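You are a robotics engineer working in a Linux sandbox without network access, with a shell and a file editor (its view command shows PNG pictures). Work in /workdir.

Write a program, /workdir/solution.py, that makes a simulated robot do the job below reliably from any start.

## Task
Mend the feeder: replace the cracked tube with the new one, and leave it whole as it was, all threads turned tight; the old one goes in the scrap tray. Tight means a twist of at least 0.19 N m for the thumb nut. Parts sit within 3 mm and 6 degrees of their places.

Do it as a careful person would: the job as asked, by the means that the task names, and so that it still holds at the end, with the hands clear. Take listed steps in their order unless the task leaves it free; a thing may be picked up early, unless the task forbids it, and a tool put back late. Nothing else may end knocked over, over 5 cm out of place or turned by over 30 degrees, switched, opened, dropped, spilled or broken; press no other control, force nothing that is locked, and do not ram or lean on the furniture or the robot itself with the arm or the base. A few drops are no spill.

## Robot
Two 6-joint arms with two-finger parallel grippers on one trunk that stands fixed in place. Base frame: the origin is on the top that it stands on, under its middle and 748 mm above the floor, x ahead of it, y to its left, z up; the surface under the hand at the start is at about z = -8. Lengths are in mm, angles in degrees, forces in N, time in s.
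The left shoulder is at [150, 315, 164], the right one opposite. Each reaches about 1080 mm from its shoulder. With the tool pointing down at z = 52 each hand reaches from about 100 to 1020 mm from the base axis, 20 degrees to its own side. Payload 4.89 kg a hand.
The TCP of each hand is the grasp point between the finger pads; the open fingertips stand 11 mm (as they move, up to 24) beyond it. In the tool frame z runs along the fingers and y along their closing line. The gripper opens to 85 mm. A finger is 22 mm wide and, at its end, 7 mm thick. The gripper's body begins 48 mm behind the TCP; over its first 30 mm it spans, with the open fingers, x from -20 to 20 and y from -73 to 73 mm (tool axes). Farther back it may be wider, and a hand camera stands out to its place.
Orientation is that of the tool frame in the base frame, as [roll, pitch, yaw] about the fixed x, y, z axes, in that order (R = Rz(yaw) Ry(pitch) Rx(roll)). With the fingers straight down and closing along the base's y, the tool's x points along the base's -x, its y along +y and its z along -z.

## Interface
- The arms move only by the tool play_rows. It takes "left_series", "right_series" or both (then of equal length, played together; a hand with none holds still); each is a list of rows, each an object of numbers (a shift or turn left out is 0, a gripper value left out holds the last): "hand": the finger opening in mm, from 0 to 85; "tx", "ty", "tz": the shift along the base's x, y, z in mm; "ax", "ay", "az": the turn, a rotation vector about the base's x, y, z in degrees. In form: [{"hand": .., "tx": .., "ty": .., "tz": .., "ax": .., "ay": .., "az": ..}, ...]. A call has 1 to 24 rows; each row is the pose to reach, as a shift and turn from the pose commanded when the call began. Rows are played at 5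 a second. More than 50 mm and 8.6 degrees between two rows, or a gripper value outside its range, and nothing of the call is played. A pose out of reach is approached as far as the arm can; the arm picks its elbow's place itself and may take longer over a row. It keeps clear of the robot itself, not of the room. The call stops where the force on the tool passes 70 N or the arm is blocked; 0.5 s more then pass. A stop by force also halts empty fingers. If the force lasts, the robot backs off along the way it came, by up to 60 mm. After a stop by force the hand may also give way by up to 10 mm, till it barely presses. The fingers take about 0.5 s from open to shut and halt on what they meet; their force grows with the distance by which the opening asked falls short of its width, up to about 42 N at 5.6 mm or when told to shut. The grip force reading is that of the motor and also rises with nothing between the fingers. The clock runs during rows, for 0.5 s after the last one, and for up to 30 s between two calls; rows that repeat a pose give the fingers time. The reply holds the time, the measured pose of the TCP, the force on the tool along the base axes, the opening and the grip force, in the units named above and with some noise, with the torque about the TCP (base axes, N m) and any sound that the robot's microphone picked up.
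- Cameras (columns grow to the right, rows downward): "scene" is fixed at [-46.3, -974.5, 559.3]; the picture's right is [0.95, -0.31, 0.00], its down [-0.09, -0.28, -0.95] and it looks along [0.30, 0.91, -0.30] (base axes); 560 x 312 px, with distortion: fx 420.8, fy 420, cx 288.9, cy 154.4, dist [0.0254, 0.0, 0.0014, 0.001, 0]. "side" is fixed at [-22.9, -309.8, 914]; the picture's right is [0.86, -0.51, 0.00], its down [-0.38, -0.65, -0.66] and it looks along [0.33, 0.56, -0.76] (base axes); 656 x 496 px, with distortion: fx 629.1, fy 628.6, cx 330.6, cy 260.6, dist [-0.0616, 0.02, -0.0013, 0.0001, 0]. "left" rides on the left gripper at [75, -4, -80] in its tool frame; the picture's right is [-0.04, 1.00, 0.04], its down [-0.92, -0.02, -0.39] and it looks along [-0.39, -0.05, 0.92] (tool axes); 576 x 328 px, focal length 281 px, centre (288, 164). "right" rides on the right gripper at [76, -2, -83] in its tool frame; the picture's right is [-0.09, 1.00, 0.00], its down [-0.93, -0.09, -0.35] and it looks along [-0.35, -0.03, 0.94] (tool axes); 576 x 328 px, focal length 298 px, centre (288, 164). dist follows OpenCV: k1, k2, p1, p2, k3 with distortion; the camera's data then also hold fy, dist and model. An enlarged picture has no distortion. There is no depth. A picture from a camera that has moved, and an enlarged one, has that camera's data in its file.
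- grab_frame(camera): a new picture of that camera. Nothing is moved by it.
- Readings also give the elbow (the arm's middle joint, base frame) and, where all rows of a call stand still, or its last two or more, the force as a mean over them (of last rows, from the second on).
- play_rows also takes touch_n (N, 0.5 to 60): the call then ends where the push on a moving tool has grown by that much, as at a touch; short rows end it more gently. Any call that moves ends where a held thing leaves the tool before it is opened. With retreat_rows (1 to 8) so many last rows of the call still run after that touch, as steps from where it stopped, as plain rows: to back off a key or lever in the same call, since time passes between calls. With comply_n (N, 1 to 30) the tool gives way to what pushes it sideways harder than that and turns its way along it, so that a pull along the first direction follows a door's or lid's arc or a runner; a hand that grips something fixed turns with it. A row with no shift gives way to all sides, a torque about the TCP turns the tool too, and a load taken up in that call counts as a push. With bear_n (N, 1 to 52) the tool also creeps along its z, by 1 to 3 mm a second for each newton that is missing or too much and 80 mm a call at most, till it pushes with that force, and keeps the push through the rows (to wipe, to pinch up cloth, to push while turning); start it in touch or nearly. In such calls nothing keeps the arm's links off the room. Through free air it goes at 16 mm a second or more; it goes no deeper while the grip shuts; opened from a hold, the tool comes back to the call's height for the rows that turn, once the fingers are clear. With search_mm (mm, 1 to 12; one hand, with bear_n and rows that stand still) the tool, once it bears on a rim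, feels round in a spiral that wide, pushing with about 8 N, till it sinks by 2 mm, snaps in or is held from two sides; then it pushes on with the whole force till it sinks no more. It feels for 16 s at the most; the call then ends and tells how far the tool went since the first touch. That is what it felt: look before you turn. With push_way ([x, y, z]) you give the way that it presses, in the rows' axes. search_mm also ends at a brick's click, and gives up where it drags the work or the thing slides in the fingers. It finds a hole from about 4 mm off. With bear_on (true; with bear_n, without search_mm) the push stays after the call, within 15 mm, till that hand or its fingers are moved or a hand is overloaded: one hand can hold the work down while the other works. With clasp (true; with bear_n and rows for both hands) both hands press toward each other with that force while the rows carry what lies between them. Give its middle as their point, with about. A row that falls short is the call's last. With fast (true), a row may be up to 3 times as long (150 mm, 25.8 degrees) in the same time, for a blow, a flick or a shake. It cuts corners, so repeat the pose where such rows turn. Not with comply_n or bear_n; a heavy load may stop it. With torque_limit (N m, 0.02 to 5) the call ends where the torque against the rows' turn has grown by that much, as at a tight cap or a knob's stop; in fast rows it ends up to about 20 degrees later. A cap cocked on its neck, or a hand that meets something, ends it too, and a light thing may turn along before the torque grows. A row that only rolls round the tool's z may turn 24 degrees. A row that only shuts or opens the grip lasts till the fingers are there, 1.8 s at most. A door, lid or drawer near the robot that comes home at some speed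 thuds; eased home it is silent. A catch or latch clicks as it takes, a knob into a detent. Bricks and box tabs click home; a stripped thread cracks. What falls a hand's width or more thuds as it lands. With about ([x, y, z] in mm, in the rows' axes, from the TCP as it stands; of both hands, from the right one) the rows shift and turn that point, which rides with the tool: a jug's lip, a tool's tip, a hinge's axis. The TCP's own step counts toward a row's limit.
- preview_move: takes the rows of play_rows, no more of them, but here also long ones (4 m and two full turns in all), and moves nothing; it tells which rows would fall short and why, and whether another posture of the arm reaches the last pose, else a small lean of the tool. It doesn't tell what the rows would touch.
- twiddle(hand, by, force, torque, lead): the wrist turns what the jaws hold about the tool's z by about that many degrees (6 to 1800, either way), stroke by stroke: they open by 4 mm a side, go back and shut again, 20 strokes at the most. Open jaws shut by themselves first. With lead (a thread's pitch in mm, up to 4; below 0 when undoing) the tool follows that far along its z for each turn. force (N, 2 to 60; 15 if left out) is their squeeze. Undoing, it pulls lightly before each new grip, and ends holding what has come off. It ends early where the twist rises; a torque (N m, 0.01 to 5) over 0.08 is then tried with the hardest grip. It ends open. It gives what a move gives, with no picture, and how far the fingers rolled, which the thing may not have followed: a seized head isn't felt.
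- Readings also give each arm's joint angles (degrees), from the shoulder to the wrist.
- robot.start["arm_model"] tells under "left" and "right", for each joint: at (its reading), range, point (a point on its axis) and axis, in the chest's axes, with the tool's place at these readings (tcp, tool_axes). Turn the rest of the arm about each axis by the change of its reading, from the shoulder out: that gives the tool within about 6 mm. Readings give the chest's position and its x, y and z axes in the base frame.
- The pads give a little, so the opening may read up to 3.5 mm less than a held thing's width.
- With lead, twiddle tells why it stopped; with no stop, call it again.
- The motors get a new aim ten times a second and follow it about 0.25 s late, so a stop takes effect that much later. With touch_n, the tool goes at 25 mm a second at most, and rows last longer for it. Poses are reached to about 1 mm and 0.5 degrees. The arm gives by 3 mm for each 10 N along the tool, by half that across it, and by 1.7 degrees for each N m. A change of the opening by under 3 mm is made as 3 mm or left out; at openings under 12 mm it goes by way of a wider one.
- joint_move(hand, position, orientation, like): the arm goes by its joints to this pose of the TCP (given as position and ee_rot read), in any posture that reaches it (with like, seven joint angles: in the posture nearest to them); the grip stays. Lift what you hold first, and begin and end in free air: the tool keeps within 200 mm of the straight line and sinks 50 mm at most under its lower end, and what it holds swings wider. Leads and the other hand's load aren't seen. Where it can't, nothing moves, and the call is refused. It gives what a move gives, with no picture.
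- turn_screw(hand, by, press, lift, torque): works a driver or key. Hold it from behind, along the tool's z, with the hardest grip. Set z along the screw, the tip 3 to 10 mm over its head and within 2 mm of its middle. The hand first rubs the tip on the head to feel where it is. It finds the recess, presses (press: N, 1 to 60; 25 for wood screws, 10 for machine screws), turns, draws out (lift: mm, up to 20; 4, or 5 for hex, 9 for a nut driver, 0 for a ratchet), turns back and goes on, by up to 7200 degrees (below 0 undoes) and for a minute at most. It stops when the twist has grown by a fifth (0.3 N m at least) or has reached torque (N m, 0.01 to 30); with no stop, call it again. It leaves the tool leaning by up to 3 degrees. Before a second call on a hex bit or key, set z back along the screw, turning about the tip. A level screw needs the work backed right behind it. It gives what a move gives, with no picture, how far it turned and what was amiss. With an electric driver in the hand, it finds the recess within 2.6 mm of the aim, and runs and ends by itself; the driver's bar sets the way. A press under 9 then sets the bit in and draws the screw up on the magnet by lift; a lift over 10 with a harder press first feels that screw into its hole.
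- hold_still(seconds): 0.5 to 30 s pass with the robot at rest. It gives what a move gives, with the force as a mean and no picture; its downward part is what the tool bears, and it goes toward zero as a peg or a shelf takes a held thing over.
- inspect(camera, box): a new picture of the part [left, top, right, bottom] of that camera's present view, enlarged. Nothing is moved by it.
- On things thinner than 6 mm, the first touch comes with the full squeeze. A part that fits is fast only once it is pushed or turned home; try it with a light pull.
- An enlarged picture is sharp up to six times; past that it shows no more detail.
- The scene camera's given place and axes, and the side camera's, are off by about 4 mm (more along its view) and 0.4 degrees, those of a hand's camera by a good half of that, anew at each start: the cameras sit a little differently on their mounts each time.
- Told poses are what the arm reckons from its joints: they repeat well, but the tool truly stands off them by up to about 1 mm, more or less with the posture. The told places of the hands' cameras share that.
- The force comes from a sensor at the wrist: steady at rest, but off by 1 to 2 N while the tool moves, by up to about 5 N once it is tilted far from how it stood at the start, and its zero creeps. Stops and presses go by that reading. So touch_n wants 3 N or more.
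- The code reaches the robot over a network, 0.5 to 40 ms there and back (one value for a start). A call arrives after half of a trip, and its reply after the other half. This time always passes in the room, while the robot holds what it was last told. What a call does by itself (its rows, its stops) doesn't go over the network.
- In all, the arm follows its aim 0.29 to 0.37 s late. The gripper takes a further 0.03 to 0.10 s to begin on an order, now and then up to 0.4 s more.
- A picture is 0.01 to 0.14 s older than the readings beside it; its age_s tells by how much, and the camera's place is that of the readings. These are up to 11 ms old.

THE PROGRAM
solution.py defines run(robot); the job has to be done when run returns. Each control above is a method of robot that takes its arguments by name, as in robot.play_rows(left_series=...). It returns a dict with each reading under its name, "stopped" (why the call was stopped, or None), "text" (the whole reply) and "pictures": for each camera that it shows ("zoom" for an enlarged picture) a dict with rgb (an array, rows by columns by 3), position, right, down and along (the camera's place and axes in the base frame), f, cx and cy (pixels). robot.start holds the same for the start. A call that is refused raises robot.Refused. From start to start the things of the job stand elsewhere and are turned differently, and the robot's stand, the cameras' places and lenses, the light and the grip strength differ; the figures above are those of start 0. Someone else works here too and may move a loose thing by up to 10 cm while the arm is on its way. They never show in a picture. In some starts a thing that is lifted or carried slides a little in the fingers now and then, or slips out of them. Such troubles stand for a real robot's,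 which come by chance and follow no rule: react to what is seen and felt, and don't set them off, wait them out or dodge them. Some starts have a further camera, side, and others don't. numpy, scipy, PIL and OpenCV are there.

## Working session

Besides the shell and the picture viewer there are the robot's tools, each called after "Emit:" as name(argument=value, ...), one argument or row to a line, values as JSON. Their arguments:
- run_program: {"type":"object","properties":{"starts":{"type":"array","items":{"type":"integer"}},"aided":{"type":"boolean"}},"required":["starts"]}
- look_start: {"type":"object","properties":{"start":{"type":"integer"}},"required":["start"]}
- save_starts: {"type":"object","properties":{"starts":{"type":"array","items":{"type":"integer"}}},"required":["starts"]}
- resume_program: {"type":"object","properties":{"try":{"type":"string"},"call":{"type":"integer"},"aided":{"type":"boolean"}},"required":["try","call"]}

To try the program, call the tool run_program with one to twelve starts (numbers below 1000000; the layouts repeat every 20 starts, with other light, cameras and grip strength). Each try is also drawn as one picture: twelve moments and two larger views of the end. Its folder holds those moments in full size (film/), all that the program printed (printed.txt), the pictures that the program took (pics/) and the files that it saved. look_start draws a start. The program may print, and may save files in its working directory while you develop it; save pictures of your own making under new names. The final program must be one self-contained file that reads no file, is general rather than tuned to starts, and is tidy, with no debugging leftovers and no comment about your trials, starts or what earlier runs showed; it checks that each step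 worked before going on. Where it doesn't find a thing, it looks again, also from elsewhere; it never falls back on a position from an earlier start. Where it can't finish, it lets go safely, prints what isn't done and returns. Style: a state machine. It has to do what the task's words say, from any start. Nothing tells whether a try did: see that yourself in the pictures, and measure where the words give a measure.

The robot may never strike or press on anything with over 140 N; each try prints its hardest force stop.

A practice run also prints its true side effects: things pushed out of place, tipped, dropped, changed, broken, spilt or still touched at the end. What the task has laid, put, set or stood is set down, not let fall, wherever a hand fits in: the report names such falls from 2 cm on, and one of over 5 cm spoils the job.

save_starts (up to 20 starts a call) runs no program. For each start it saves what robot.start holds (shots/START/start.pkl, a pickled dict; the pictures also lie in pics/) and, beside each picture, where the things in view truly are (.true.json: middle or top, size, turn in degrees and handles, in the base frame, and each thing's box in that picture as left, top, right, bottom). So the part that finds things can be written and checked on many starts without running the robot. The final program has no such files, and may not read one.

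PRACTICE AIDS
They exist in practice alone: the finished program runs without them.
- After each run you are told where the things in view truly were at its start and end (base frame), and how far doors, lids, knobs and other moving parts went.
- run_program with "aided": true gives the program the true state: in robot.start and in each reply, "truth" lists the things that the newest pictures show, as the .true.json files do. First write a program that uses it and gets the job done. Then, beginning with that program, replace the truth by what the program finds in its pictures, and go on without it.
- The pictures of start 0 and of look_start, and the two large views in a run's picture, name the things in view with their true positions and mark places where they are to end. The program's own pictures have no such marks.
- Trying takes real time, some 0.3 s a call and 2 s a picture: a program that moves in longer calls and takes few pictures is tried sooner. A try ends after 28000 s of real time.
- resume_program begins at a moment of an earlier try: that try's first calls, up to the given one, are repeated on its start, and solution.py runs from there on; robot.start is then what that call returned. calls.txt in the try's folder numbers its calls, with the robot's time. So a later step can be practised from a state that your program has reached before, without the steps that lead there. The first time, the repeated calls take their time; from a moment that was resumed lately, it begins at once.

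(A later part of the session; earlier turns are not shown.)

```bash
cd /workdir/dev; ls; wc -l src/*.py; cat build.sh; cat src/h_job.py
```

```text
_sol.py
build.sh
cf.py
common.py
cy.py
disc.py
drop.py
drop2.py
ed.py
ev
ex.py
ex2.py
ex3.py
g1.py
g2.py
g3.py
g4.py
g5.py
g6.py
ga.py
gb.py
gcc.py
gd.py
ge.py
gf.py
gg.py
hooks.py
lg
lib0.py
ly.py
m2.out
m_left.png
m_right.png
m_scene.png
m_side.png
mc.out
mc.py
mc.sh
mock.py
mont.py
mv.py
nc.py
nd.pkl
nd.py
ng.py
nx.py
nx0.pkl
nx1.pkl
ny.py
nz.py
pk.py
reg.pkl
se.py
src
src_013
src_021
src_022
src_023
st.out
st.py
st.sh
stress.py
su.py
t.png
t1.py
tw.py
tw2.py
via.py
vw.py
xp.py
   84 src/a_head.py
  243 src/b_shapes.py
  330 src/c_vision.py
  224 src/e_arm.py
  204 src/f_plan.py
  167 src/g_scout.py
  591 src/h_job.py
 1843 total
#!/bin/sh
# build.sh [dev]
cd /workdir && cat dev/src/*.py > solution.py && [ "$1" = dev ] && cat dev/hooks.py >> solution.py; python3 -m py_compile solution.py && wc -l solution.py
# ------------------------------------------------------------- state machine

THREAD_PITCH = 1.0
THREAD_START = 166.6  # height of the nut's foot where it meets the thread, at scale 1
SNUG, LOOSE, BARELY_TIGHT, TIGHT, MOST_TWIST = 0.08, 0.13, 0.22, 0.27, 0.36
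PRESS, HARD_PRESS = 5.0, 9.0  # on the nut, to keep the feeder from turning along
PECKS = [np.zeros(3)] + sorted(level_shifts(5.3, 1.3), key=lambda shift: np.hypot(shift[0] / 1.8, shift[1]))[:27]
STATIONS = ((-90, 0, 290), (-45, 40, 150), (45, 40, 150), (90, 0, 290))  # yaw, tilt and height by the feeder
MOST_STEPS, MOST_TROUBLES, MOST_REPEATS = 400, 16, 4


class Job:
    """Each state is a method that does one step, checks it and returns the next state."""

    def __init__(self, robot):
        self.robot = robot
        self.arms = [Arm(robot, side) for side in ("right", "left")]
        self.room = Room(self.arms)
        self.things = self.room.things
        self.scout = Scout(self.room)
        self.arm = None          # the arm at work; the other one is parked
        self.name = None         # the part that is being handled
        self.errand = None       # the state that delivers it
        self.plan = None
        self.held = None         # the part in the tool frame, while it is in the fingers
        self.lost = set()        # the things that have to be found again
        self.handled = set()     # the parts that have been gripped so far
        self.tight = False
        self.reviewed = False    # whether nothing was handled since the last look over the table

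    def run(self):
        state, troubles = self.start, []
        for _ in range(MOST_STEPS):
            try:
                state = state()
            except (Trouble, self.robot.Refused) as trouble:
                print(f"{state.__name__}: {trouble}")
                troubles.append((self.name, str(trouble)))
                hopeless = len(troubles) >= MOST_TROUBLES or troubles.count(troubles[-1]) >= MOST_REPEATS
                state = self.give_up if hopeless else self.recover
            if not state:
                return
        self.give_up()

    # States that look and decide.

    def start(self):
        """Raise both hands to where their cameras see the whole table."""
        for arm in self.arms:
            arm.move(at_height(arm.pose, max(arm.pose[2], 430)) - [25, 0, 0, 0, 0])
        self.scout.man_lookouts()
        self.things.clear()
        self.scout.discover()
        self.arm = min(self.arms, key=lambda arm: level_distance(arm.base, self.feeder.at))
        return self.choose

    def review(self):
        """Check from above that all things are where they should be, and find those that are not."""
        rod = self.feeder.at
        self.look_from_above()
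        self.lost.discard("feeder")
        self.scout.follow_feeder(filter(self.belongs_on_top, self.lost))
        self.scout.align_cameras()
        for thing in self.room.others("feeder", "leaflet"):
            if thing.name not in self.lost and not self.scout.in_place(thing.name):
                self.lost.add(thing.name)
        for name in sorted(self.lost):
            if level_distance(self.things[name].middle, rod) > 45 or not self.found_on_rod(name):
                self.look_from_above()
                self.scout.find_again(name)
            self.lost.remove(name)
        self.reviewed = True
        return self.choose

    def choose(self):
        """Decide which part goes where next, and plan how."""
        if self.lost:
            return self.review
        self.attach()
        for self.name, self.errand in self.errands():
            if not self.errand:
                return None if self.reviewed else self.review
            if self.name in self.feeder.parts:
                self.detach()
            if self.make_plan() or self.plan_detour():
                return self.calibrate if not self.arm.calibrated else self.aim if self.errand == self.mount else self.pick
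        raise Trouble(f"neither arm has room to move the {self.name}")

    def calibrate(self):
        """Look at the feeder from several sides to learn how the hand's camera really sits."""
        self.attach()
        self.withdraw()
        arm, feeder = self.arm, self.feeder
        views = [self.scout.view(arm, feeder.hull(15)), *self.circle_feeder(STATIONS)]
        _, feeder = best_match(views, [feeder], grid(span(8, 2), span(8, 2), span(12, 2)), 2)
        feeder, (mount,) = register(views, [0] * len(views), feeder, (10, 8, 6, 4, 2.5, 1.5))
        if min(support([view], feeder) for view in views) < 0.5:
            raise Trouble("the pictures of the feeder do not agree")
        if "collar" not in self.handled:
            rest = replace(feeder, parts=tuple(name for name in feeder.parts if name != "collar"))
            feeder = max((feeder.moved(rotation=spin * UP) for spin in span(90, 1.5)),
                         key=lambda turned: support(views, turned.seat_of("collar"), [rest]))
        arm.mount, arm.calibrated = mount, True
        self.things.update({name: thing.moved((feeder.at[2] - self.room.table) * UP)
                            for name, thing in self.things.items()})
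        self.things.update({name: replace(thing, scale=feeder.scale)
                            for name, thing in self.things.items() if thing.shape.width})
        self.things["feeder"], self.room.table = feeder, feeder.at[2]
        return self.choose

    def aim(self):
        """With the hand still empty, see the rod from where the next part will come."""
        plan = self.plan
        pose = standing_poses(self.part, plan.grip[None], plan.place, plan.yaw - plan.grip[3])[0]
        self.scout.travel(self.arm, backed_off(pose), opening(self.part))
        self.inspect_feeder()
        self.attach()
        return self.pick if self.belongs_on_top(self.name) else self.choose

    # States that move a part.

    def pick(self):
        """Look at the part from close by, then grip it."""
        arm, planned = self.arm, self.plan.grip
        seated = self.seated(self.part)
        turning = self.name == "nut" and self.on_rod(self.part)
        if turning:
            way = 1 if self.errand == self.screw else -1
            planned[3] += way * arm.roll_left(planned, way)
        self.scout.travel(arm, backed_off(planned), opening(self.part))
        for reach in (12, 40):
            view = self.scout.view(arm, self.part.hull(reach + 10))
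            sureness, part = sight(view, self.part, self.room.others(self.name), reach)
            if sureness > SURE:
                break
        else:
            self.lost.add(self.name)
            raise Trouble(f"the {self.name} is not where it was")
        shifted = planned + np.r_[part.middle - self.part.middle, 0, 0]
        self.things[self.name] = part
        if seated:
            self.centre_feeder(part)
        grips = arm.unwound(grip_poses(part, any_tilt=True))
        grip = grips[np.abs(grips - shifted).sum(1).argmin()]
        grip[3] = planned[3] if turning else grip[3]
        if np.abs(grip - planned).max() > 10:
            return self.choose
        self.reach_for(grip)
        following = (self.lift if not turning else self.screw if self.errand == self.screw
                     else self.loosen if seated else self.unscrew)
        self.take_hold(part, HARD_GRIP if following == self.loosen else GRIP)
        return following

    def lift(self):
        """Raise the part off the rod or the table."""
        arm = self.arm
        start = arm.pose
        if arm.feel(raised(start, 8), 4, 10):
            arm.move(start)
            self.release()
            raise Trouble(f"the {self.name} is stuck")
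        top = self.rod_top + 16 if self.on_rod(self.part) else self.room.table + 33
        arm.move(raised(arm.pose, max(top - self.part.bottom, 0)), 12)
        return self.errand

    def put_aside(self):
        self.carry_over(self.plan.place + STAND_OFF * UP)
        self.set_down(self.plan.place)
        return self.choose

    def scrap(self):
        self.carry_over(self.plan.place + STAND_OFF * UP)
        self.confirm("tray")
        self.set_down(self.plan.place)
        return self.choose

    def mount(self):
        """Lower the part over the rod; where it catches, try a little aside or as the rod pushes it."""
        arm, seat = self.arm, self.feeder.seat_of(self.name).at
        if self.name == "nut":
            self.plan.yaw += arm.roll_left(np.r_[seat + 40 * UP, self.plan.yaw, 0], 1)
        self.carry_over(np.r_[seat[:2], self.rod_top + 18])
        self.confirm("feeder")
        entry = seat[2] + 6 if "tube" in self.name else self.rod_top
        home = self.feeder.point(THREAD_START)[2] if self.name == "nut" else seat[2]
        arm.zero()
        for peck in PECKS:
            self.gauge()
            spot = seat + turn(arm.pose[3] * UP) @ peck
            arm.feel(self.pose_for(np.r_[spot[:2], min(entry + 8, self.part.at[2])]))
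            push = arm.load * [1, 1, 0]
            if self.part.at[2] < entry and np.linalg.norm(push) > 2.5:
                arm.bear()
                arm.nudge(0.7 * unit(push))
                spot = seat = np.r_[self.part.at[:2], seat[2]]
            if arm.feel(self.pose_for(spot - 6 * UP), 3) and -3.5 < self.part.at[2] - home < 2.5:
                return self.screw if self.name == "nut" else self.leave_mounted
            arm.move(raised(arm.pose, 7))
        raise Trouble(f"the {self.name} does not go down to its seat")

    def leave_mounted(self):
        """Let the part go and see how it sits."""
        self.release()
        self.things[self.name] = self.feeder.seat_of(self.name)
        self.attach()
        self.inspect_feeder()
        return self.turn_true if 2.5 < abs(self.skew(self.part)) < 15 else self.choose

    def turn_true(self):
        """Grip the mounted part again as it was held, and turn it to the yaw that it had at first."""
        self.reach_for(backed_off(self.arm.pose, -STAND_OFF))
        self.take_hold(self.part)
        self.arm.roll(self.skew(self.part), self.part.at)
        return self.leave_mounted

    # States that turn the nut.

    def loosen(self):
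        """Undo the nut by short strokes until it turns freely."""
        arm, twists = self.arm, []
        while len(twists) < 3 or np.abs(twists[-3:]).max() > LOOSE:
            if len(twists) == 30:
                raise Trouble("the nut does not come loose")
            if self.slid_down_nut:
                self.regrip(-1, HARD_GRIP)
            arm.bear(HARD_PRESS)
            twists.append(self.turn_nut(6))
            if len(twists) > 12:
                arm.calibrated = False  # the feeder may have turned along
        return self.unscrew

    def unscrew(self):
        """Run the loose nut off the thread."""
        arm = self.arm
        for _ in range(16):
            if not self.threaded():
                return self.lift
            if arm.roll_left(arm.pose, 1) < 90:
                self.regrip(-1)
            self.turn_nut(arm.roll_left(arm.pose, 1))
        raise Trouble("the nut does not come off")

    def screw(self):
        """Run the nut down until it is snug: by whole strokes at first, by short ones near the roof."""
        arm, misses = self.arm, 0
        seat = self.feeder.seat_of("nut").at
        for _ in range(200):
            room, near = arm.roll_left(arm.pose, -1), self.part.at[2] < seat[2] + 2.5
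            if room > 70:
                arm.bear(PRESS)
                twist = self.turn_nut(-20) if near else self.turn_nut(-room, torque_limit=2 * SNUG)
                if twist > SNUG:
                    return self.tighten
            elif self.threaded():
                self.regrip(1)
            elif misses < 2:
                misses += 1
                self.turn_nut(arm.roll_left(arm.pose, 1))
            else:
                raise Trouble("the nut does not take the thread")
        raise Trouble("the nut does not run down")

    def tighten(self):
        """Turn the snug nut tight; a scant twist is tried again with a new grip and a new zero."""
        for press, wanted, next_grip in ((PRESS, TIGHT, HARD_GRIP), *[(HARD_PRESS, BARELY_TIGHT, GRIP)] * 2):
            twist = self.wind_up(press)
            if twist >= wanted:
                self.release()
                self.centre_feeder(self.part)
                self.tight = self.seated(self.part)
                return self.choose
            self.regrip(1, next_grip)
            if twist < LOOSE:
                return self.screw
        raise Trouble("the nut does not get tight")

    # States after a trouble.

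    def recover(self):
        """Free the hand, then look the table over."""
        if not self.arm:
            return self.start
        if self.plan:
            self.room.failed_grips.append(self.plan.grip)
        self.free_hand()
        return self.review

    def give_up(self):
        """Leave the hands empty and clear, and tell what is not done."""
        for step in (self.free_hand, self.lower_in_place, self.withdraw) if self.arm else ():
            try:
                step()
            except (Trouble, self.robot.Refused) as trouble:
                print(f"{step.__name__}: {trouble}")
        parts = self.feeder.parts if "feeder" in self.things else FOUND_ORDER
        undone = [f"the {name} is not mounted" for name in MENDED_ORDER if name not in parts]
        undone += ["the cracked tube is not in the tray"] * (not self.scrapped or "cracked tube" in self.lost)
        undone += ["the nut has not been tightened"] * (not self.tight)
        print("Not done:", "; ".join(undone or ["the last check"]))

    # What the states share.

    @property
    def feeder(self):
        return self.things["feeder"]

    @property
    def part(self):
        return self.held.riding_on(self.arm.tcp, self.arm.axes) if self.held else self.things[self.name]

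    @property
    def rod_top(self):
        return self.feeder.point(SHAPES["dish"].height)[2]

    @property
    def slid_down_nut(self):
        """Whether the pads have crept so far down the nut that they are about to touch the roof."""
        return self.part.at[2] < self.feeder.seat_of("nut").at[2] - 2.5

    @property
    def scrapped(self):
        tray, tube = self.things.get("tray"), self.things.get("cracked tube")
        return bool(tray and tube and np.abs(tray.local(tube.middle)[:2]).max() < 42)

    def withdraw(self):
        if not self.arm.stands_at(self.arm.lookout):
            self.scout.travel(self.arm, self.arm.lookout)
            self.arm.set_gap(85)

    def look_from_above(self):
        self.withdraw()
        self.scout.man_lookouts()

    def employ(self, arm):
        """Make this the arm at work, and park the other."""
        if arm is not self.arm:
            self.withdraw()
        for other in self.arms:
            if other is not arm and not other.stands_at(other.park):
                other.move(other.park)
        if arm.stands_at(arm.park):
            arm.move(arm.lookout)
        self.arm, self.reviewed = arm, False

    def on_rod(self, part):
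        return part.lean < 20 and level_distance(part.middle, self.feeder.at) < 20

    def errands(self):
        """What may be done next, as (part, errand). Taking the feeder apart makes room for a fallen part."""
        parts = self.feeder.parts
        fallen = [part for part in self.room.others("feeder", "leaflet", "tray", "cracked tube")
                  if part.lean > 1 or part.at[2] > self.room.table + 2]
        for part in fallen:
            yield part.name, self.put_aside
        if any(map(self.on_rod, fallen)):
            return
        if len(parts) > 2 and (fallen or "cracked tube" in parts):
            yield parts[-1], self.put_aside
        elif not self.scrapped:
            yield "cracked tube", self.scrap
        elif parts == MENDED_ORDER:
            yield "nut", None if self.tight else self.screw
        elif not fallen:
            yield MENDED_ORDER[len(parts)], self.mount

    def make_plan(self):
        """Plan the errand and employ an arm for it; tells whether there is room."""
        grips = grip_poses(self.part, any_tilt=self.errand != self.mount and not self.on_rod(self.part))
        goals = self.goals()
        for margin, arm in product(MARGINS, sorted(self.arms, key=lambda arm: arm is not self.arm)):
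            self.plan = self.room.transfer(arm, self.part, grips, goals, margin)
            if self.plan:
                self.employ(arm)
                return True
        return False

    def plan_detour(self):
        """Plan to bring the part to some other place first."""
        part, self.errand = self.part, self.put_aside
        self.room.failed_spots.append(part.at)
        self.things[self.name] = replace(part, wedged=1 < part.lean < 179 and not self.on_rod(part))
        if not self.make_plan():
            self.things[self.name] = part
        return bool(self.plan)

    def goals(self):
        """Where the part may go, as (cost, place, spin), the best first."""
        part = self.part
        if self.errand == self.put_aside:
            spots = self.room.free_spots(part)
            return sorted(((cost, spot, spin) for (cost, spot), spin in product(spots, (0, 45, -45, 90, -90, 180))),
                          key=lambda goal: goal[0] + 0.4 * abs(goal[2]))
        if self.errand == self.scrap:
            return [(0, self.things["tray"].at + 4 * UP, spin) for spin in range(0, 360, 30)]
        return [(40 * bool(spin), self.feeder.seat_of(self.name).at, self.feeder.yaw - part.yaw + spin)
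                for spin in range(0, 360, part.shape.period or 30)]

    def belongs_on_top(self, name):
        parts = self.feeder.parts + (name,)
        return parts in (FOUND_ORDER[:len(parts)], MENDED_ORDER[:len(parts)])

    def attach(self):
        """Count a loose part that stands at its seat to the feeder."""
        for part in self.room.others():
            if self.belongs_on_top(part.name) and self.seated(part):
                self.things["feeder"] = replace(self.feeder, parts=self.feeder.parts + (part.name,))
                del self.things[part.name]

    def detach(self):
        """Count the feeder's top part as a loose one."""
        *below, top = self.feeder.parts
        self.things[top] = self.feeder.seat_of(top)
        self.things["feeder"] = replace(self.feeder, parts=tuple(below))

    def centre_feeder(self, part):
        """Take the rod to be where this part of the feeder is."""
        self.things["feeder"] = replace(self.feeder, at=np.r_[part.at[:2], self.room.table])

    def skew(self, part):
        """The turn that would bring a part to its yaw in the feeder."""
        return wrap(self.feeder.yaw - part.yaw, part.shape.period) if part.shape.period else 0.0

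    def seated(self, part):
        """Whether a part sits at its place in the feeder."""
        off = part.middle - self.feeder.seat_of(part.name).middle
        return np.hypot(*off[:2]) < 4 and abs(off[2]) < 4.5 and part.lean < 6 and abs(self.skew(part)) < 4.5

    def circle_feeder(self, stations):
        """Pictures of the feeder, each from as near to its station as there is room."""
        arm, feeder = self.arm, self.feeder
        for yaw, tilt, height in stations:
            yaws = bearing(feeder.at - arm.base) + yaw + np.array(sorted(span(90, 10), key=abs))
            poses = arm.unwound(backed_off(poses_holding(np.zeros(3), feeder.point(60), yaws, tilt),
                                           (height - 60) * feeder.scale))
            for pose in poses[self.room.clearance(arm, poses, 85) > 15][:1]:
                self.scout.travel(arm, pose, 85)
                yield self.scout.view(arm, replace(feeder, parts=FOUND_ORDER).hull(10))

    def found_on_rod(self, name):
        """See from two sides whether a lost part is on the rod."""
        if not self.belongs_on_top(name):
            return False
        self.employ(self.arm)
        views = [self.scout.view(self.arm, self.feeder.hull(15)), *self.circle_feeder(STATIONS[1:3])][-2:]
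        seat = self.feeder.seat_of(name).at
        ways = [way.moved(seat * [1, 1, 0]) for way in resting(name, seat[2], self.feeder.scale, (0, 15))]
        sureness, part = likeliest(views, ways, grid(span(14, 2), span(14, 2), range(0, 10, 2)), [self.feeder])
        if sureness < SURE or part.bottom < seat[2] - 5:
            return False
        self.things[name] = part
        return True

    def confirm(self, name):
        """Check that the thing below the held part has not been moved."""
        thing = self.things[name]
        view = self.scout.view(self.arm, thing.hull(10))
        in_view = len(view.edges_of(thing, [self.part])[0]) > 25
        if in_view and sight(view, thing, [self.part], 6)[0] < 0.42:
            self.lost.add(name)
            raise Trouble(f"the {name} is not where it was")

    def inspect_feeder(self):
        """Measure where the rod stands, and how the top part sits on it."""
        feeder = self.feeder
        view = self.scout.view(self.arm, feeder.hull(4))
        sureness, feeder = sight(view, feeder, self.room.others("feeder"))
        if sureness < 0.45:
            self.lost.add("feeder")
            raise Trouble("the feeder is not where it was")
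        dish = refine([view], feeder.seat_of("dish"), 2 * LEVEL, others=[replace(feeder, parts=feeder.parts[1:])])
        self.centre_feeder(dish)
        name = feeder.parts[-1]
        if name != "dish":
            self.detach()
            self.things[name] = sight_on_rod(view, self.feeder, name)[1].squared()

    def reach_for(self, grip):
        if self.arm.feel(grip):
            raise Trouble(f"the hand met something on its way to the {self.name}")

    def take_hold(self, part, force=GRIP):
        arm = self.arm
        if not arm.grip(grip_width(part), most_width(part), force):
            arm.set_gap(opening(part))
            raise Trouble(f"the fingers did not close on the {self.name}")
        self.things.pop(self.name)
        self.handled.add(self.name)
        self.held = part.seen_from(arm.tcp, arm.axes)
        self.held = self.held.moved(self.held.middle * [0, -1, 0])

    def gauge(self):
        arm, part = self.arm, self.part
        self.held = in_fingers(self.scout.view(arm, part.hull(14)), part).seen_from(arm.tcp, arm.axes)

    def pose_for(self, place, yaw=None):
        """The tool pose that stands the held part upright at a place."""
        spin = self.skew(self.part) * (self.errand == self.mount) if yaw is None else yaw - self.arm.pose[3]
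        return standing_poses(self.part, self.arm.pose[None], place, spin)[0]

    def carry_over(self, place):
        self.scout.travel(self.arm, self.pose_for(place, self.plan.yaw), held=self.held)

    def set_down(self, place):
        self.gauge()
        self.arm.move(self.pose_for(place + STAND_OFF * UP))
        touched = self.arm.feel(self.pose_for(place - 15 * UP))
        part = self.part
        if not touched or part.bottom > place[2] + 15:
            self.room.failed_spots.append(place)
            raise Trouble(f"the {self.name} did not come down on a bare place")
        self.release()
        self.things[self.name] = standing(self.name, np.r_[part.at[:2], place[2]], part.yaw, part.scale)
        if part.lean > 10:
            self.lost.add(self.name)

    def let_go(self, gap):
        if self.name == "nut" and self.on_rod(self.part):
            self.arm.bear(0)
        self.things[self.name], self.held = self.part, None
        self.arm.set_gap(gap)

    def release(self):
        self.let_go(opening(self.part))
        self.arm.move(backed_off(self.arm.pose), 20)

    def free_hand(self):
        """Put down what the fingers hold, or note that it is gone, and get clear of the things."""
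        arm = self.arm
        if self.held and not arm.least_gap:
            self.lost.add(self.name)
            self.things[self.name], self.held = self.part.moved((self.room.table - self.part.bottom) * UP), None
        elif self.held and self.name == "nut" and self.on_rod(self.part) and self.threaded():
            self.release()
        elif self.held:
            self.errand = self.put_aside
            self.lift()
            plan = self.room.transfer(arm, self.part, arm.pose[None], self.goals(), 0)
            if not plan:
                raise Trouble(f"there is no place to put the {self.name} down")
            self.plan = plan
            self.put_aside()
        if arm.tcp[2] < self.rod_top + 40:
            arm.move(backed_off(arm.pose), 15)

    def lower_in_place(self):
        if self.held and self.arm.feel(at_height(self.arm.pose, self.room.table)):
            self.release()

    def turn_nut(self, angle, **limit):
        """Returns the twist that the turn met, counted toward tight."""
        stopped = self.arm.roll(angle, self.part.at, THREAD_PITCH, **limit)
        if stopped and not limit:
            raise Trouble(f"turning the nut was stopped: {stopped}")
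        return limit["torque_limit"] if stopped else self.arm.twist

    def wind_up(self, press):
        """Turn the nut on by small steps. Returns the most twist that lasted over two of them."""
        arm, twists = self.arm, [self.arm.twist]
        while True:
            if arm.load[2] < press - 4:
                arm.bear(press)
            twists.append(self.turn_nut(-3 if max(twists) < 0.2 else -2))
            lasting = np.minimum(twists[1:], twists[:-1])
            tight = lasting >= BARELY_TIGHT
            spent = len(twists) > 20 or arm.roll_left(arm.pose, -1) < 3 or self.slid_down_nut
            if spent or tight[:-5].any() or (tight.any() and twists[-1] >= MOST_TWIST):
                return lasting.max()

    def regrip(self, way, force=GRIP):
        """Let the nut go, roll the wrist to the end of its range and grip again."""
        arm = self.arm
        self.let_go(grip_width(self.part) + 12)
        height = max(self.part.at[2], self.feeder.seat_of("nut").at[2])
        nut = self.things["nut"] = replace(self.part, at=np.r_[self.part.at[:2], height], axes=AXES)
        arm.roll(way * arm.roll_left(arm.pose, way), arm.tcp)
        arm.move(np.r_[grip_poses(nut)[0, :3], arm.pose[3], 0])
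        self.take_hold(nut, force)

    def threaded(self):
        """Pull lightly on the nut: while it is on the thread, it does not come along."""
        arm = self.arm
        arm.bear(0)
        height = arm.tcp[2]
        arm.nudge(3.5 * UP)
        fast = arm.tcp[2] < height + 1.5 or arm.load[2] < -3
        arm.nudge(-3.5 * UP)
        return fast


def run(robot):
    Job(robot).run()
```

```bash
cd /workdir/dev; cat src/a_head.py src/e_arm.py src/f_plan.py
```

```text
"""Mend the bird feeder: take it apart, swap the cracked tube and build it up again.

Things are found by fitting their outlines to the edges in the hand cameras' pictures.
A tool pose is (x, y, z, yaw, tilt): the fingers close along a level line, yaw is the heading
of the hand and tilt is how far the fingers lean from straight down toward that heading.
Lengths are in mm, angles in degrees, forces in N and torques in N m.
"""
from collections import Counter
from dataclasses import dataclass, replace
from functools import cached_property, lru_cache
from itertools import product

import cv2
import numpy as np
from scipy.sparse.csgraph import dijkstra
from scipy.spatial.transform import Rotation

AXES = np.eye(3)
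LEVEL, UP = AXES[:2], AXES[2]


class Trouble(Exception):
    """A step did not work out."""


# ------------------------------------------------------------------ geometry

def unit(v):
    return v / np.maximum(np.linalg.norm(v, axis=-1, keepdims=True), 1e-9)


def wrap(angle, period=360.0):
    return (angle + period / 2) % period - period / 2


def heading(yaw):
    a = np.radians(yaw)
    return np.stack([np.cos(a), np.sin(a), np.zeros_like(a)], -1)


def bearing(v):
    return np.degrees(np.arctan2(v[..., 1], v[..., 0]))


def turn(vector):
    """The matrix of a rotation vector."""
    return cv2.Rodrigues(np.radians(np.asarray(vector, float)))[0]


def level_distance(a, b):
    return np.linalg.norm(np.asarray(a)[..., :2] - np.asarray(b)[..., :2], axis=-1)


def grid(*ranges):
    return np.stack(np.meshgrid(*ranges, indexing="ij"), -1).reshape(-1, len(ranges)).astype(float)


def span(half, step):
    n = int(half // step)
    return np.arange(-n, n + 1) * step


def tool_axes(pose):
    """The tool's x, y and z axes as columns, for one pose or an array of them."""
    ahead = heading(pose[..., 3])
    tilt = np.radians(pose[..., 4])[..., None]
    x = -ahead * np.cos(tilt) - UP * np.sin(tilt)
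    z = ahead * np.sin(tilt) - UP * np.cos(tilt)
    return np.stack([x, heading(pose[..., 3] + 90), z], -1)


def raised(pose, height):
    return pose + [0, 0, height, 0, 0]


def at_height(pose, z):
    return raised(pose, z - pose[2])


def fingertip(gap):
    """How far the fingertips stand beyond the TCP at this opening."""
    return np.sqrt(57.15 ** 2 - (gap / 2 - 5.5) ** 2) - 32.9


# ---------------------------------------------------------------------- arms

UPPER_ARM, FOREARM, WRIST, HAND = 425.0, 392.0, 100.0, 242.0
SHOULDER_OFFSET, FOREARM_OFFSET, WRIST_OFFSET = 138.0, 7.0, 134.0
ROLL_STEP, ROLL_LIMIT, ELBOW_LIMITS = 23.5, 168.0, (20.0, 160.0)
STIFFNESS = np.array([5.5, 5.5, 2.7])  # of the upright tool, in N for each mm
GRIP, HARD_GRIP = 42.0, 70.0  # a grip that is harder than need be can chatter
MAST = np.array([(0, 0, 25, 68), (0, 0, 90, 62), (-70, 0, 105, 42), (40, 0, 100, 38)]
                + [(-0.3 * rise, 0, 120 + rise, 36) for rise in range(0, 900, 45)], float)


def chain(a, b, radius, count):
    """Balls (x, y, z, radius) along the links from a to b."""
    centres = a[:, None] + (b - a)[:, None] * np.linspace(0, 1, count)[:, None]
    return np.concatenate([centres, np.full(centres.shape[:2] + (1,), float(radius))], -1)


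def carried(balls, poses):
    """Balls given in the tool frame, at each of the poses."""
    centres = poses[:, None, :3] + np.einsum("nij,kj->nki", tool_axes(poses), balls[:, :3])
    return np.concatenate([centres, np.broadcast_to(balls[:, 3:], centres.shape[:2] + (1,))], -1)


def ball_gap(a, b):
    """The least gap between two sets of balls, for each pose."""
    between = np.linalg.norm(a[:, :, None, :3] - b[:, None, :, :3], axis=-1)
    return (between - a[:, :, None, 3] - b[:, None, :, 3]).min((1, 2))


def gripper_balls(gap):
    tip, half = fingertip(gap), gap / 2
    finger = [(x, half + 4, tip - back, 6.5) for x in (-6, 6) for back in (5, 16)]
    finger += [(0, half + 9, tip - 32, 14), (0, half + 16, tip - 52, 20), (0, half / 2 + 34, -62, 22)]
    body = [(0, 0, -72, 26), (0, 0, -105, 42), (-45, 0, -105, 28), (52, 0, -112, 16), (82, 0, -96, 26)]
    return np.array(finger + [(x, -y, z, r) for x, y, z, r in finger] + body, float)


class Arm:
    """One arm: where its links are at a tool pose, its readings, and its plain moves."""

    def __init__(self, robot, side):
        self.robot, self.side = robot, side
        self.base = np.add(robot.start["arm_model"][side]["point"][0], robot.start["chest position"])
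        self.inward = -np.sign(self.base[1])
        self.mount = np.zeros(6)
        self.calibrated = False
        self.least_gap = None    # while a part is held: the opening below which it is gone
        self.squeeze_rate = 7.0  # grip force for each mm that the opening asked falls short
        self.tare = np.zeros(4)
        self.read(robot.start)
        self.aim, self.aim_axes = self.tcp, self.axes
        picture = robot.start["pictures"][side]
        self.camera = {key: np.asarray(picture[key]) @ self.axes for key in ("right", "down", "along")}
        self.camera_place = (picture["position"] - self.tcp) @ self.axes
        self.lens = picture
        self.pitch = np.degrees(np.arctan2(-self.camera["along"][0], self.camera["along"][2]))
        self.lookout = np.array([305, -230 * self.inward, 655, 0, 10 - self.pitch])
        self.park = np.array([60, -200 * self.inward, 680, 40 * self.inward, 0])

    def stands_at(self, pose):
        return np.abs(self.pose - pose).max() < 4

    @property
    def load(self):
        """The force on the tool since it was zeroed."""
        return (self.wrench - self.tare)[:3]

    @property
    def twist(self):
        """The same for the torque about the upright."""
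        return (self.wrench - self.tare)[3]

    def posture(self, poses):
        """The links as balls (near the base, middle, wrist), the roll, and the joints' slack."""
        axes = tool_axes(poses)
        tool_x, tool_z = axes[..., 0], axes[..., 2]
        wrist = poses[:, :3] - HAND * tool_z
        reach = level_distance(wrist, self.base)
        pan = bearing(wrist - self.base) - self.inward * np.degrees(
            np.arcsin(np.minimum(WRIST_OFFSET / reach, 1)))
        ahead, aside = heading(pan), heading(pan + 90 * self.inward)
        hinge = unit(np.cross(tool_z, aside)) * self.inward
        knuckle = wrist - WRIST * hinge
        end = knuckle - WRIST_OFFSET * aside
        length = np.linalg.norm(end - self.base, axis=1)
        bend = np.arccos(np.clip((length ** 2 - UPPER_ARM ** 2 - FOREARM ** 2) / (2 * UPPER_ARM * FOREARM), -1, 1))
        lean = (np.arctan2(((end - self.base) * ahead).sum(1), end[:, 2] - self.base[2])
                - np.arctan2(FOREARM * np.sin(bend), UPPER_ARM + FOREARM * np.cos(bend)))[:, None]
        base = np.tile(self.base, (len(poses), 1))
        elbow = base + UPPER_ARM * (ahead * np.sin(lean) + UP * np.cos(lean))
        roll = np.degrees(np.arctan2((np.cross(tool_x, hinge) * tool_z).sum(1), -(tool_x * hinge).sum(1)))
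        slack = np.min([ROLL_LIMIT - np.abs(roll), np.degrees(bend) - ELBOW_LIMITS[0],
                        ELBOW_LIMITS[1] - np.degrees(bend), reach - 1.3 * WRIST_OFFSET], 0)
        near = [chain(base - 130 * UP, base, 70, 3), chain(base, base + 160 * aside, 62, 4),
                chain(base + SHOULDER_OFFSET * aside, elbow + SHOULDER_OFFSET * aside, 54, 10)]
        middle = [chain(elbow + 150 * aside, elbow + FOREARM_OFFSET * aside, 60, 3),
                  chain(elbow + FOREARM_OFFSET * aside, end + FOREARM_OFFSET * aside, 44, 9)]
        far = [chain(end - 15 * aside, knuckle, 46, 4), chain(knuckle - 22 * hinge, wrist, 46, 4),
               chain(wrist - 22 * tool_z, wrist + 110 * tool_z, 44, 4)]
        return [np.concatenate(links, 1) for links in (near, middle, far)], pan, roll, slack

    def balls(self, pose):
        links = self.posture(pose[None])[0] + [carried(gripper_balls(85), pose[None])]
        return np.concatenate(links, 1)[0]

    def unwound(self, poses):
        """The same poses, with the yaws that the wrist reaches without passing its stop."""
        _, pan, roll, _ = self.posture(poses)
        poses = poses.copy()
        poses[:, 3] = pan - roll + wrap(poses[:, 3] - pan + roll)
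        return poses

    def roll_left(self, pose, way):
        """How far the upright tool can still turn from a pose, to the left (+1) or right (-1)."""
        return ROLL_LIMIT - 4 + way * self.posture(pose[None])[2][0]

    def read(self, reply):
        own = {key[len(self.side) + 1:]: value for key, value in reply.items() if key.startswith(self.side)}
        self.tcp = np.array(own["position"], float)
        self.axes = Rotation.from_euler("xyz", own["ee_rot"], degrees=True).as_matrix()
        self.gap, self.squeeze = own["finger_gap"], own["finger_force"]
        self.wrench = np.r_[own["contact_force"], own["moment"][2]]
        yaw = bearing(self.axes[:, 1]) - 90
        tilt = np.degrees(np.arctan2(self.axes[:, 2] @ heading(yaw), -self.axes[2, 2]))
        self.pose = self.unwound(np.array([[*self.tcp, yaw, tilt]]))[0]

    def play(self, poses, gap=None, **options):
        """Play poses as rows, or with None stand still. Returns why the call stopped, if it did."""
        rows = []
        for pose in poses:
            values = np.zeros(6)
            if pose is not None:
                spin = Rotation.from_matrix(tool_axes(pose) @ self.aim_axes.T).as_rotvec(degrees=True)
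                values = np.r_[pose[:3] - self.aim, spin]
            rows.append(values)
        return self.play_shifts(rows, gap, **options)

    def play_shifts(self, shifts, gap=None, **options):
        shifts = np.array(shifts, float)
        rows = [dict(zip(("tx", "ty", "tz", "ax", "ay", "az"), map(float, shift))) for shift in shifts]
        if gap is not None:
            rows[0]["hand"] = float(np.clip(gap, 0, 85))
        reply = self.robot.play_rows(**{self.side + "_series": rows}, **options)
        self.read(reply)
        self.aim, self.aim_axes = self.aim + shifts[-1][:3], turn(shifts[-1][3:]) @ self.aim_axes
        trust = 1.0 if reply["stopped"] or np.linalg.norm(self.tcp - self.aim) > 2 else 0.15
        lag = Rotation.from_matrix(self.axes @ self.aim_axes.T).as_rotvec(degrees=True)
        self.aim, self.aim_axes = self.aim + trust * (self.tcp - self.aim), turn(trust * lag) @ self.aim_axes
        if self.least_gap is not None and self.gap < self.least_gap:
            self.least_gap = None
            raise Trouble("the part slipped out of the fingers")
        return reply["stopped"]

    def move(self, goal, step=40.0, gap=None, **options):
        """Go straight to a pose. Returns whether a touch that was asked for ended the move."""
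        poses = between(self.pose, goal, step, 7.5)[1:]
        for first in range(0, len(poses), 20):
            stopped = self.play(poses[first:first + 20], gap, **options)
            if stopped and "touch_n" not in options:
                raise Trouble(f"the {self.side} arm was held up: {stopped}")
            if stopped:
                return True
        if np.linalg.norm(self.tcp - goal[:3]) > 10:
            raise Trouble(f"the {self.side} arm fell short of its goal")
        return False

    def feel(self, goal, step=5.0, force=6.0):
        return self.move(goal, step, touch_n=force)

    def set_gap(self, gap):
        self.least_gap = None
        self.play([None, None], gap)

    def zero(self):
        self.tare = self.wrench

    def grip(self, width, most_width, force):
        """Shut the fingers with about this force, and tell whether they hold something of such a width."""
        self.zero()
        asked = width - np.clip(force / self.squeeze_rate, 5, 14)
        self.set_gap(asked)
        if not max(asked + 1.5, width - 5) < self.gap < most_width + 3:
            return False
        self.squeeze_rate = max(self.squeeze, 1) / (self.gap - asked)
        self.least_gap = max(asked + 1.2, width - 6)
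        return True

    def nudge(self, shift):
        self.play_shifts([[*shift, 0, 0, 0]] * 2)

    def bear(self, force=None):
        """Give way to what pushes the tool sideways and, if a force is given, press down with it."""
        for _ in range(4):
            excess = self.load - (self.load[2] if force is None else force) * UP
            if np.abs(excess).max() > 2.2:
                self.nudge(excess / STIFFNESS)

    def roll(self, angle, pivot, lead=0.0, **options):
        """Turn about the upright through a pivot, rising by lead for each turn."""
        radius = (self.tcp - pivot) * [1, 1, 0]
        angles = np.linspace(0, angle, int(abs(angle) / ROLL_STEP) + 2)[1:]
        return self.play_shifts([np.r_[turn(a * UP) @ radius - radius + lead * a / 360 * UP, a * UP]
                                 for a in angles], **options)

    def picture(self, points=None):
        """A new picture, enlarged round the points if any are given."""
        if points is not None:
            told = {key: self.axes @ axis for key, axis in self.camera.items()}
            told["position"] = self.tcp + self.axes @ self.camera_place
            whole = View({**self.lens, **told}, self.tcp, self.axes, self.gap, self.mount)
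            size = np.array(whole.rgb.shape[1::-1])
            pixels = np.clip(whole.project(points), 0, size)
            half = size / 2 * max(*np.ptp(pixels, axis=0) / size, 1 / 6)
            middle = np.clip((pixels.min(0) + pixels.max(0)) / 2, half, size - half)
            box = [int(round(value)) for value in (*(middle - half), *(middle + half))]
            return self.robot.inspect(camera=self.side, box=box)["pictures"]["zoom"]
        return self.robot.grab_frame(camera=self.side)["pictures"][self.side]


def between(a, b, step, turn_step):
    count = max(np.linalg.norm((b - a)[:3]) / step, np.linalg.norm((b - a)[3:]) / turn_step, 1)
    return np.linspace(a, b, int(np.ceil(count)) + 1)


# ------------------------------------------------------------------ planning

MARGINS = (12.0, 4.0, 0.0)  # the room that a plan should leave, and what will do failing that
STAND_OFF = 70.0
FLOORS = {"feeder": 10.5, "tray": 4.0}
YAWS, TILTS = np.arange(0, 360, 10.0), span(45, 15)
TILT_LIMITS = (-60.0, 48.0)  # beyond these the hand or its camera would meet the table


def backed_off(poses, rise=STAND_OFF):
    """Poses drawn back along the fingers until they have risen by so much."""
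    along = tool_axes(poses)[..., 2]
    poses = poses.copy()
    poses[..., :3] -= along * rise / np.maximum(-along[..., 2:], 0.7)
    return poses


def poses_holding(points, place, yaws, tilts):
    """Tool poses that bring points of the tool frame to a place."""
    poses = np.zeros((len(yaws), 5))
    poses[:, 3], poses[:, 4] = yaws, tilts
    poses[:, :3] = place - (tool_axes(poses) @ np.asarray(points, float)[..., None])[..., 0]
    return poses


def upright_tilts(part, grips):
    """For grips on a part, the tilts at which it would be upright; a wedged part is left as it lies."""
    axis = part.axes[:, 2] @ tool_axes(grips)
    return grips[:, 4] if part.wedged else np.degrees(np.arctan2(-axis[:, 0], -axis[:, 2]))


def standing_poses(part, grips, place, spin=0.0):
    """For grips on a part, the poses that stand it at a place, turned by spin and as upright as can be."""
    feet = np.einsum("ni,nij->nj", part.at - grips[:, :3], tool_axes(grips))
    tilts = upright_tilts(part, grips)
    poses = poses_holding(feet, place, grips[:, 3] + spin, np.clip(tilts, *TILT_LIMITS))
    poses[:, 2] += grip_width(part) / 2 * np.abs(np.sin(np.radians(tilts - poses[:, 4] + part.lean * part.wedged)))
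    return poses


def grip_width(part):
    return part.shape.width * part.scale


def most_width(part):
    """A wedged part may lie between the pads from corner to corner."""
    return np.hypot(part.shape.width, part.shape.height * part.wedged) * part.scale


def opening(part):
    return min(most_width(part) + (6 if part.wedged else 22), 85)


def grip_poses(part, any_tilt=False):
    """Tool poses that grip a part across its axis, with the fingertips off what it rests on."""
    tip, shape = fingertip(grip_width(part)), part.shape
    if part.wedged:
        yaws, tilts, offsets = grid(YAWS, TILTS, (0, -5, 5)).T
        poses = poses_holding(grid(offsets, [0], [tip - 11]), part.middle, yaws, tilts)
    elif part.lean > 1:
        sides = YAWS[::3] if part.lean > 179 else bearing(part.axes[:, 2]) + np.array([0, 180])
        yaws, tilts = grid(sides, TILTS).T
        poses = poses_holding((0, 0, tip - 11), part.point(max(shape.grip, 15)), yaws, tilts)
    else:
        sides = part.yaw + grid((0, 180), span(50, 10)).sum(1) if shape.bars else YAWS
        yaws, tilts = grid(sides, TILTS if any_tilt else [shape.tilt]).T
        poses = poses_holding(grid(11 * np.tan(np.radians(tilts)), [0], [tip]), part.point(shape.grip), yaws, tilts)
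    tilts = np.radians(poses[:, 4])
    poses[:, 2] = np.maximum(poses[:, 2], part.bottom + 2 + tip * np.cos(tilts) + 11 * np.abs(np.sin(tilts)))
    return poses


@dataclass
class Transfer:
    """How a part is to be moved: by which grip, where to and at what yaw of the tool."""
    grip: np.ndarray
    place: np.ndarray
    yaw: float


class Room:
    """What is known to stand on the table, and the room that it leaves to the arms."""

    def __init__(self, arms):
        self.arms = arms
        self.things = {}
        self.table = 0.0
        self.depth = 400.0  # beyond this x, other things may stand beside the leaflet
        self.failed_grips, self.failed_spots = [], []

    def others(self, *names):
        return [thing for name, thing in self.things.items() if name not in names]

    def gaps(self, balls, skip=()):
        """The gap between each ball and the nearest thing, the table or the wall."""
        centres, radii = balls[..., :3], balls[..., 3]
        behind, beside, _ = np.moveaxis(self.things["leaflet"].local(centres), -1, 0)
        gaps = [thing.distance(centres) for thing in self.others(*skip)]
        gaps.append(np.where(radii > 15, centres[..., 2] - self.table + 4, np.inf))
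        gaps.append(np.max([self.depth - centres[..., 0], 240 - np.abs(beside), centres[..., 2] - 200], 0))
        return np.min(gaps + [180 - behind], 0) - radii

    def clearance(self, arm, poses, gap, held=None, skip=()):
        """The free room round an arm at each pose; at a thing in skip, the fingers need less."""
        (near, middle, far), _, _, slack = arm.posture(poses)
        balls = np.concatenate([gripper_balls(gap)] + ([held.balls()] if held else []))
        closeness = np.where(np.linalg.norm(balls[:, ::2], axis=1) < 80, 2.5, 1.0) if skip else 1.0
        hand, links = carried(balls, poses), np.concatenate([near[:, 3:], middle, far], 1)
        other = next(other for other in self.arms if other is not arm)
        fixed = np.concatenate([MAST, other.balls(other.park)])[None]
        return np.min([(self.gaps(hand, skip) * closeness).min(1), self.gaps(links, skip).min(1) - 8,
                       3 * slack + 8, ball_gap(np.concatenate([links, hand], 1), fixed) - 12,
                       ball_gap(np.concatenate([far[:, 4:], hand], 1), near) - 12], 0)

    def room_to_handle(self, arm, part, poses, margin):
        """The least room on the ways to and from grips on a part, which is lifted over the rod."""
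        top = self.things["feeder"].point(SHAPES["dish"].height)[2] + 60
        lift = np.maximum(top - poses[:, 2:3], STAND_OFF) * [0, 0, 1, 0, 0]
        approach = np.linspace(poses, backed_off(poses), 4)
        room = np.full(len(poses), 25.0)
        for stage in (*approach, *np.linspace(poses + lift, poses, 8, endpoint=False)):
            left = room >= margin
            if left.any():
                room[left] = np.minimum(room[left], self.clearance(arm, stage[left], opening(part), skip=[part.name]))
        return np.where(room >= margin, room, -np.inf)

    def transfer(self, arm, part, grips, goals, margin):
        """The best way to bring a part to one of the goals (cost, place, spin), or None."""
        grips = arm.unwound(grips)
        grip_costs = 0.05 * np.abs(grips[:, 3] - arm.pose[3]) - self.room_to_handle(arm, part, grips, margin)
        tilts = upright_tilts(part, grips)
        grip_costs += np.abs(tilts - np.clip(tilts, *TILT_LIMITS))
        for failed in self.failed_grips:
            grip_costs += 60 * (np.abs(grips - failed).max(1) < 25)
        grips, grip_costs = grips[np.isfinite(grip_costs)], grip_costs[np.isfinite(grip_costs)]
        options = []
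        for cost, place, spin in goals if len(grips) else ():
            ends = arm.unwound(standing_poses(part, grips, place, spin))
            costs = cost + grip_costs + 0.2 * np.abs(ends - grips)[:, 3] - self.room_to_handle(arm, part, ends, margin)
            best = costs.argmin()
            if np.isfinite(costs[best]):
                options.append((costs[best], Transfer(grips[best], place, ends[best, 3])))
            if len(options) == 16:
                break
        return min(options, key=lambda option: option[0], default=(0, None))[1]

    def route(self, arm, goal, gap, held=None):
        """The corners of the quickest free way to a goal, through a net of poses to pass by."""
        ends = np.array([arm.pose, goal])
        top = ends[:, 2].max()
        over = [at_height(end, z) for end, z in product(ends, (top, top + 40, top + 100, 340, 460))]
        scattered = np.random.default_rng(0).uniform((150, -350, 130, -180, 0), (450, 350, 560, 180, 45), (60, 5))
        at_ends = self.clearance(arm, ends, gap, held) - 1
        for needed in (15, 4, -2) if at_ends[1] > -8 else ():

            def free(poses):
                away = np.linalg.norm(poses[:, None] - ends, axis=2)
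                return self.clearance(arm, poses, gap, held) >= np.minimum((at_ends + 0.15 * away).min(1), needed)

            net = np.r_[over, arm.unwound(scattered)]
            net = np.r_[ends, net[free(net)]]
            steps = net[:, None] - net
            times = 0.5 + np.linalg.norm(steps[..., :3], axis=2) / 200 + np.linalg.norm(steps[..., 3:], axis=2) / 60
            checked = set()
            while len(checked) < 250:
                way, before = [1], dijkstra(times, indices=0, return_predecessors=True)[1]
                while way[0] > 0:
                    way.insert(0, before[way[0]])
                if way[0] < 0:
                    break
                leg = next((leg for leg in zip(way, way[1:]) if leg not in checked), None)
                if not leg:
                    return net[way[1:]]
                checked.add(leg)
                if not free(between(*net[list(leg)], 15, 5)).all():
                    times[leg] = np.inf
        raise Trouble(f"no free way was found for the {arm.side} arm")

    def ground(self, spots):
        """The height of what a thing at each spot lies on: the dish's floor, the tray's or the table."""
        below = spots * [1, 1, 0] + (self.table + 2) * UP
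        return self.table + sum(floor * (self.things[name].distance(below) <= 0) for name, floor in FLOORS.items())

    def bareness(self, spots, skip, height=4.0):
        """How far each spot is from the nearest thing or the robot's feet, at a height over the table."""
        spots = spots * [1, 1, 0] + (self.table + height) * UP
        return np.min([thing.distance(spots) for thing in self.others(*skip)]
                      + [np.abs(spots - arm.base)[:, :2].max(1) - 105 for arm in self.arms]
                      + [level_distance(spots, MAST[0]) - MAST[0, 3]], 0)

    def free_spots(self, part):
        """Places on the bare table where a part can be put by, with their costs, the best first."""
        feet = [self.things["leaflet"].place(np.array([0, y, 0])) for y in (-200, 200)]
        feet += [arm.base for arm in self.arms] + [thing.at for thing in self.others(part.name)]
        table = cv2.convexHull(np.float32(feet)[:, :2].copy())
        spots = grid(np.arange(110, self.depth, 25), span(400, 25), [self.table])
        spots = spots[[cv2.pointPolygonTest(table, tuple(spot[:2]), True) > 30 for spot in spots]]
        room = self.bareness(spots, [part.name]) - part.shape.radius * part.scale
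        costs = 0.2 * np.abs(level_distance(spots, self.things["feeder"].at) - 140) - np.minimum(room, 30)
        for failed in self.failed_spots:
            costs += 100 * (level_distance(spots, failed) < 70)
        return [(costs[index], spots[index]) for index in np.argsort(costs) if room[index] > 12]
```

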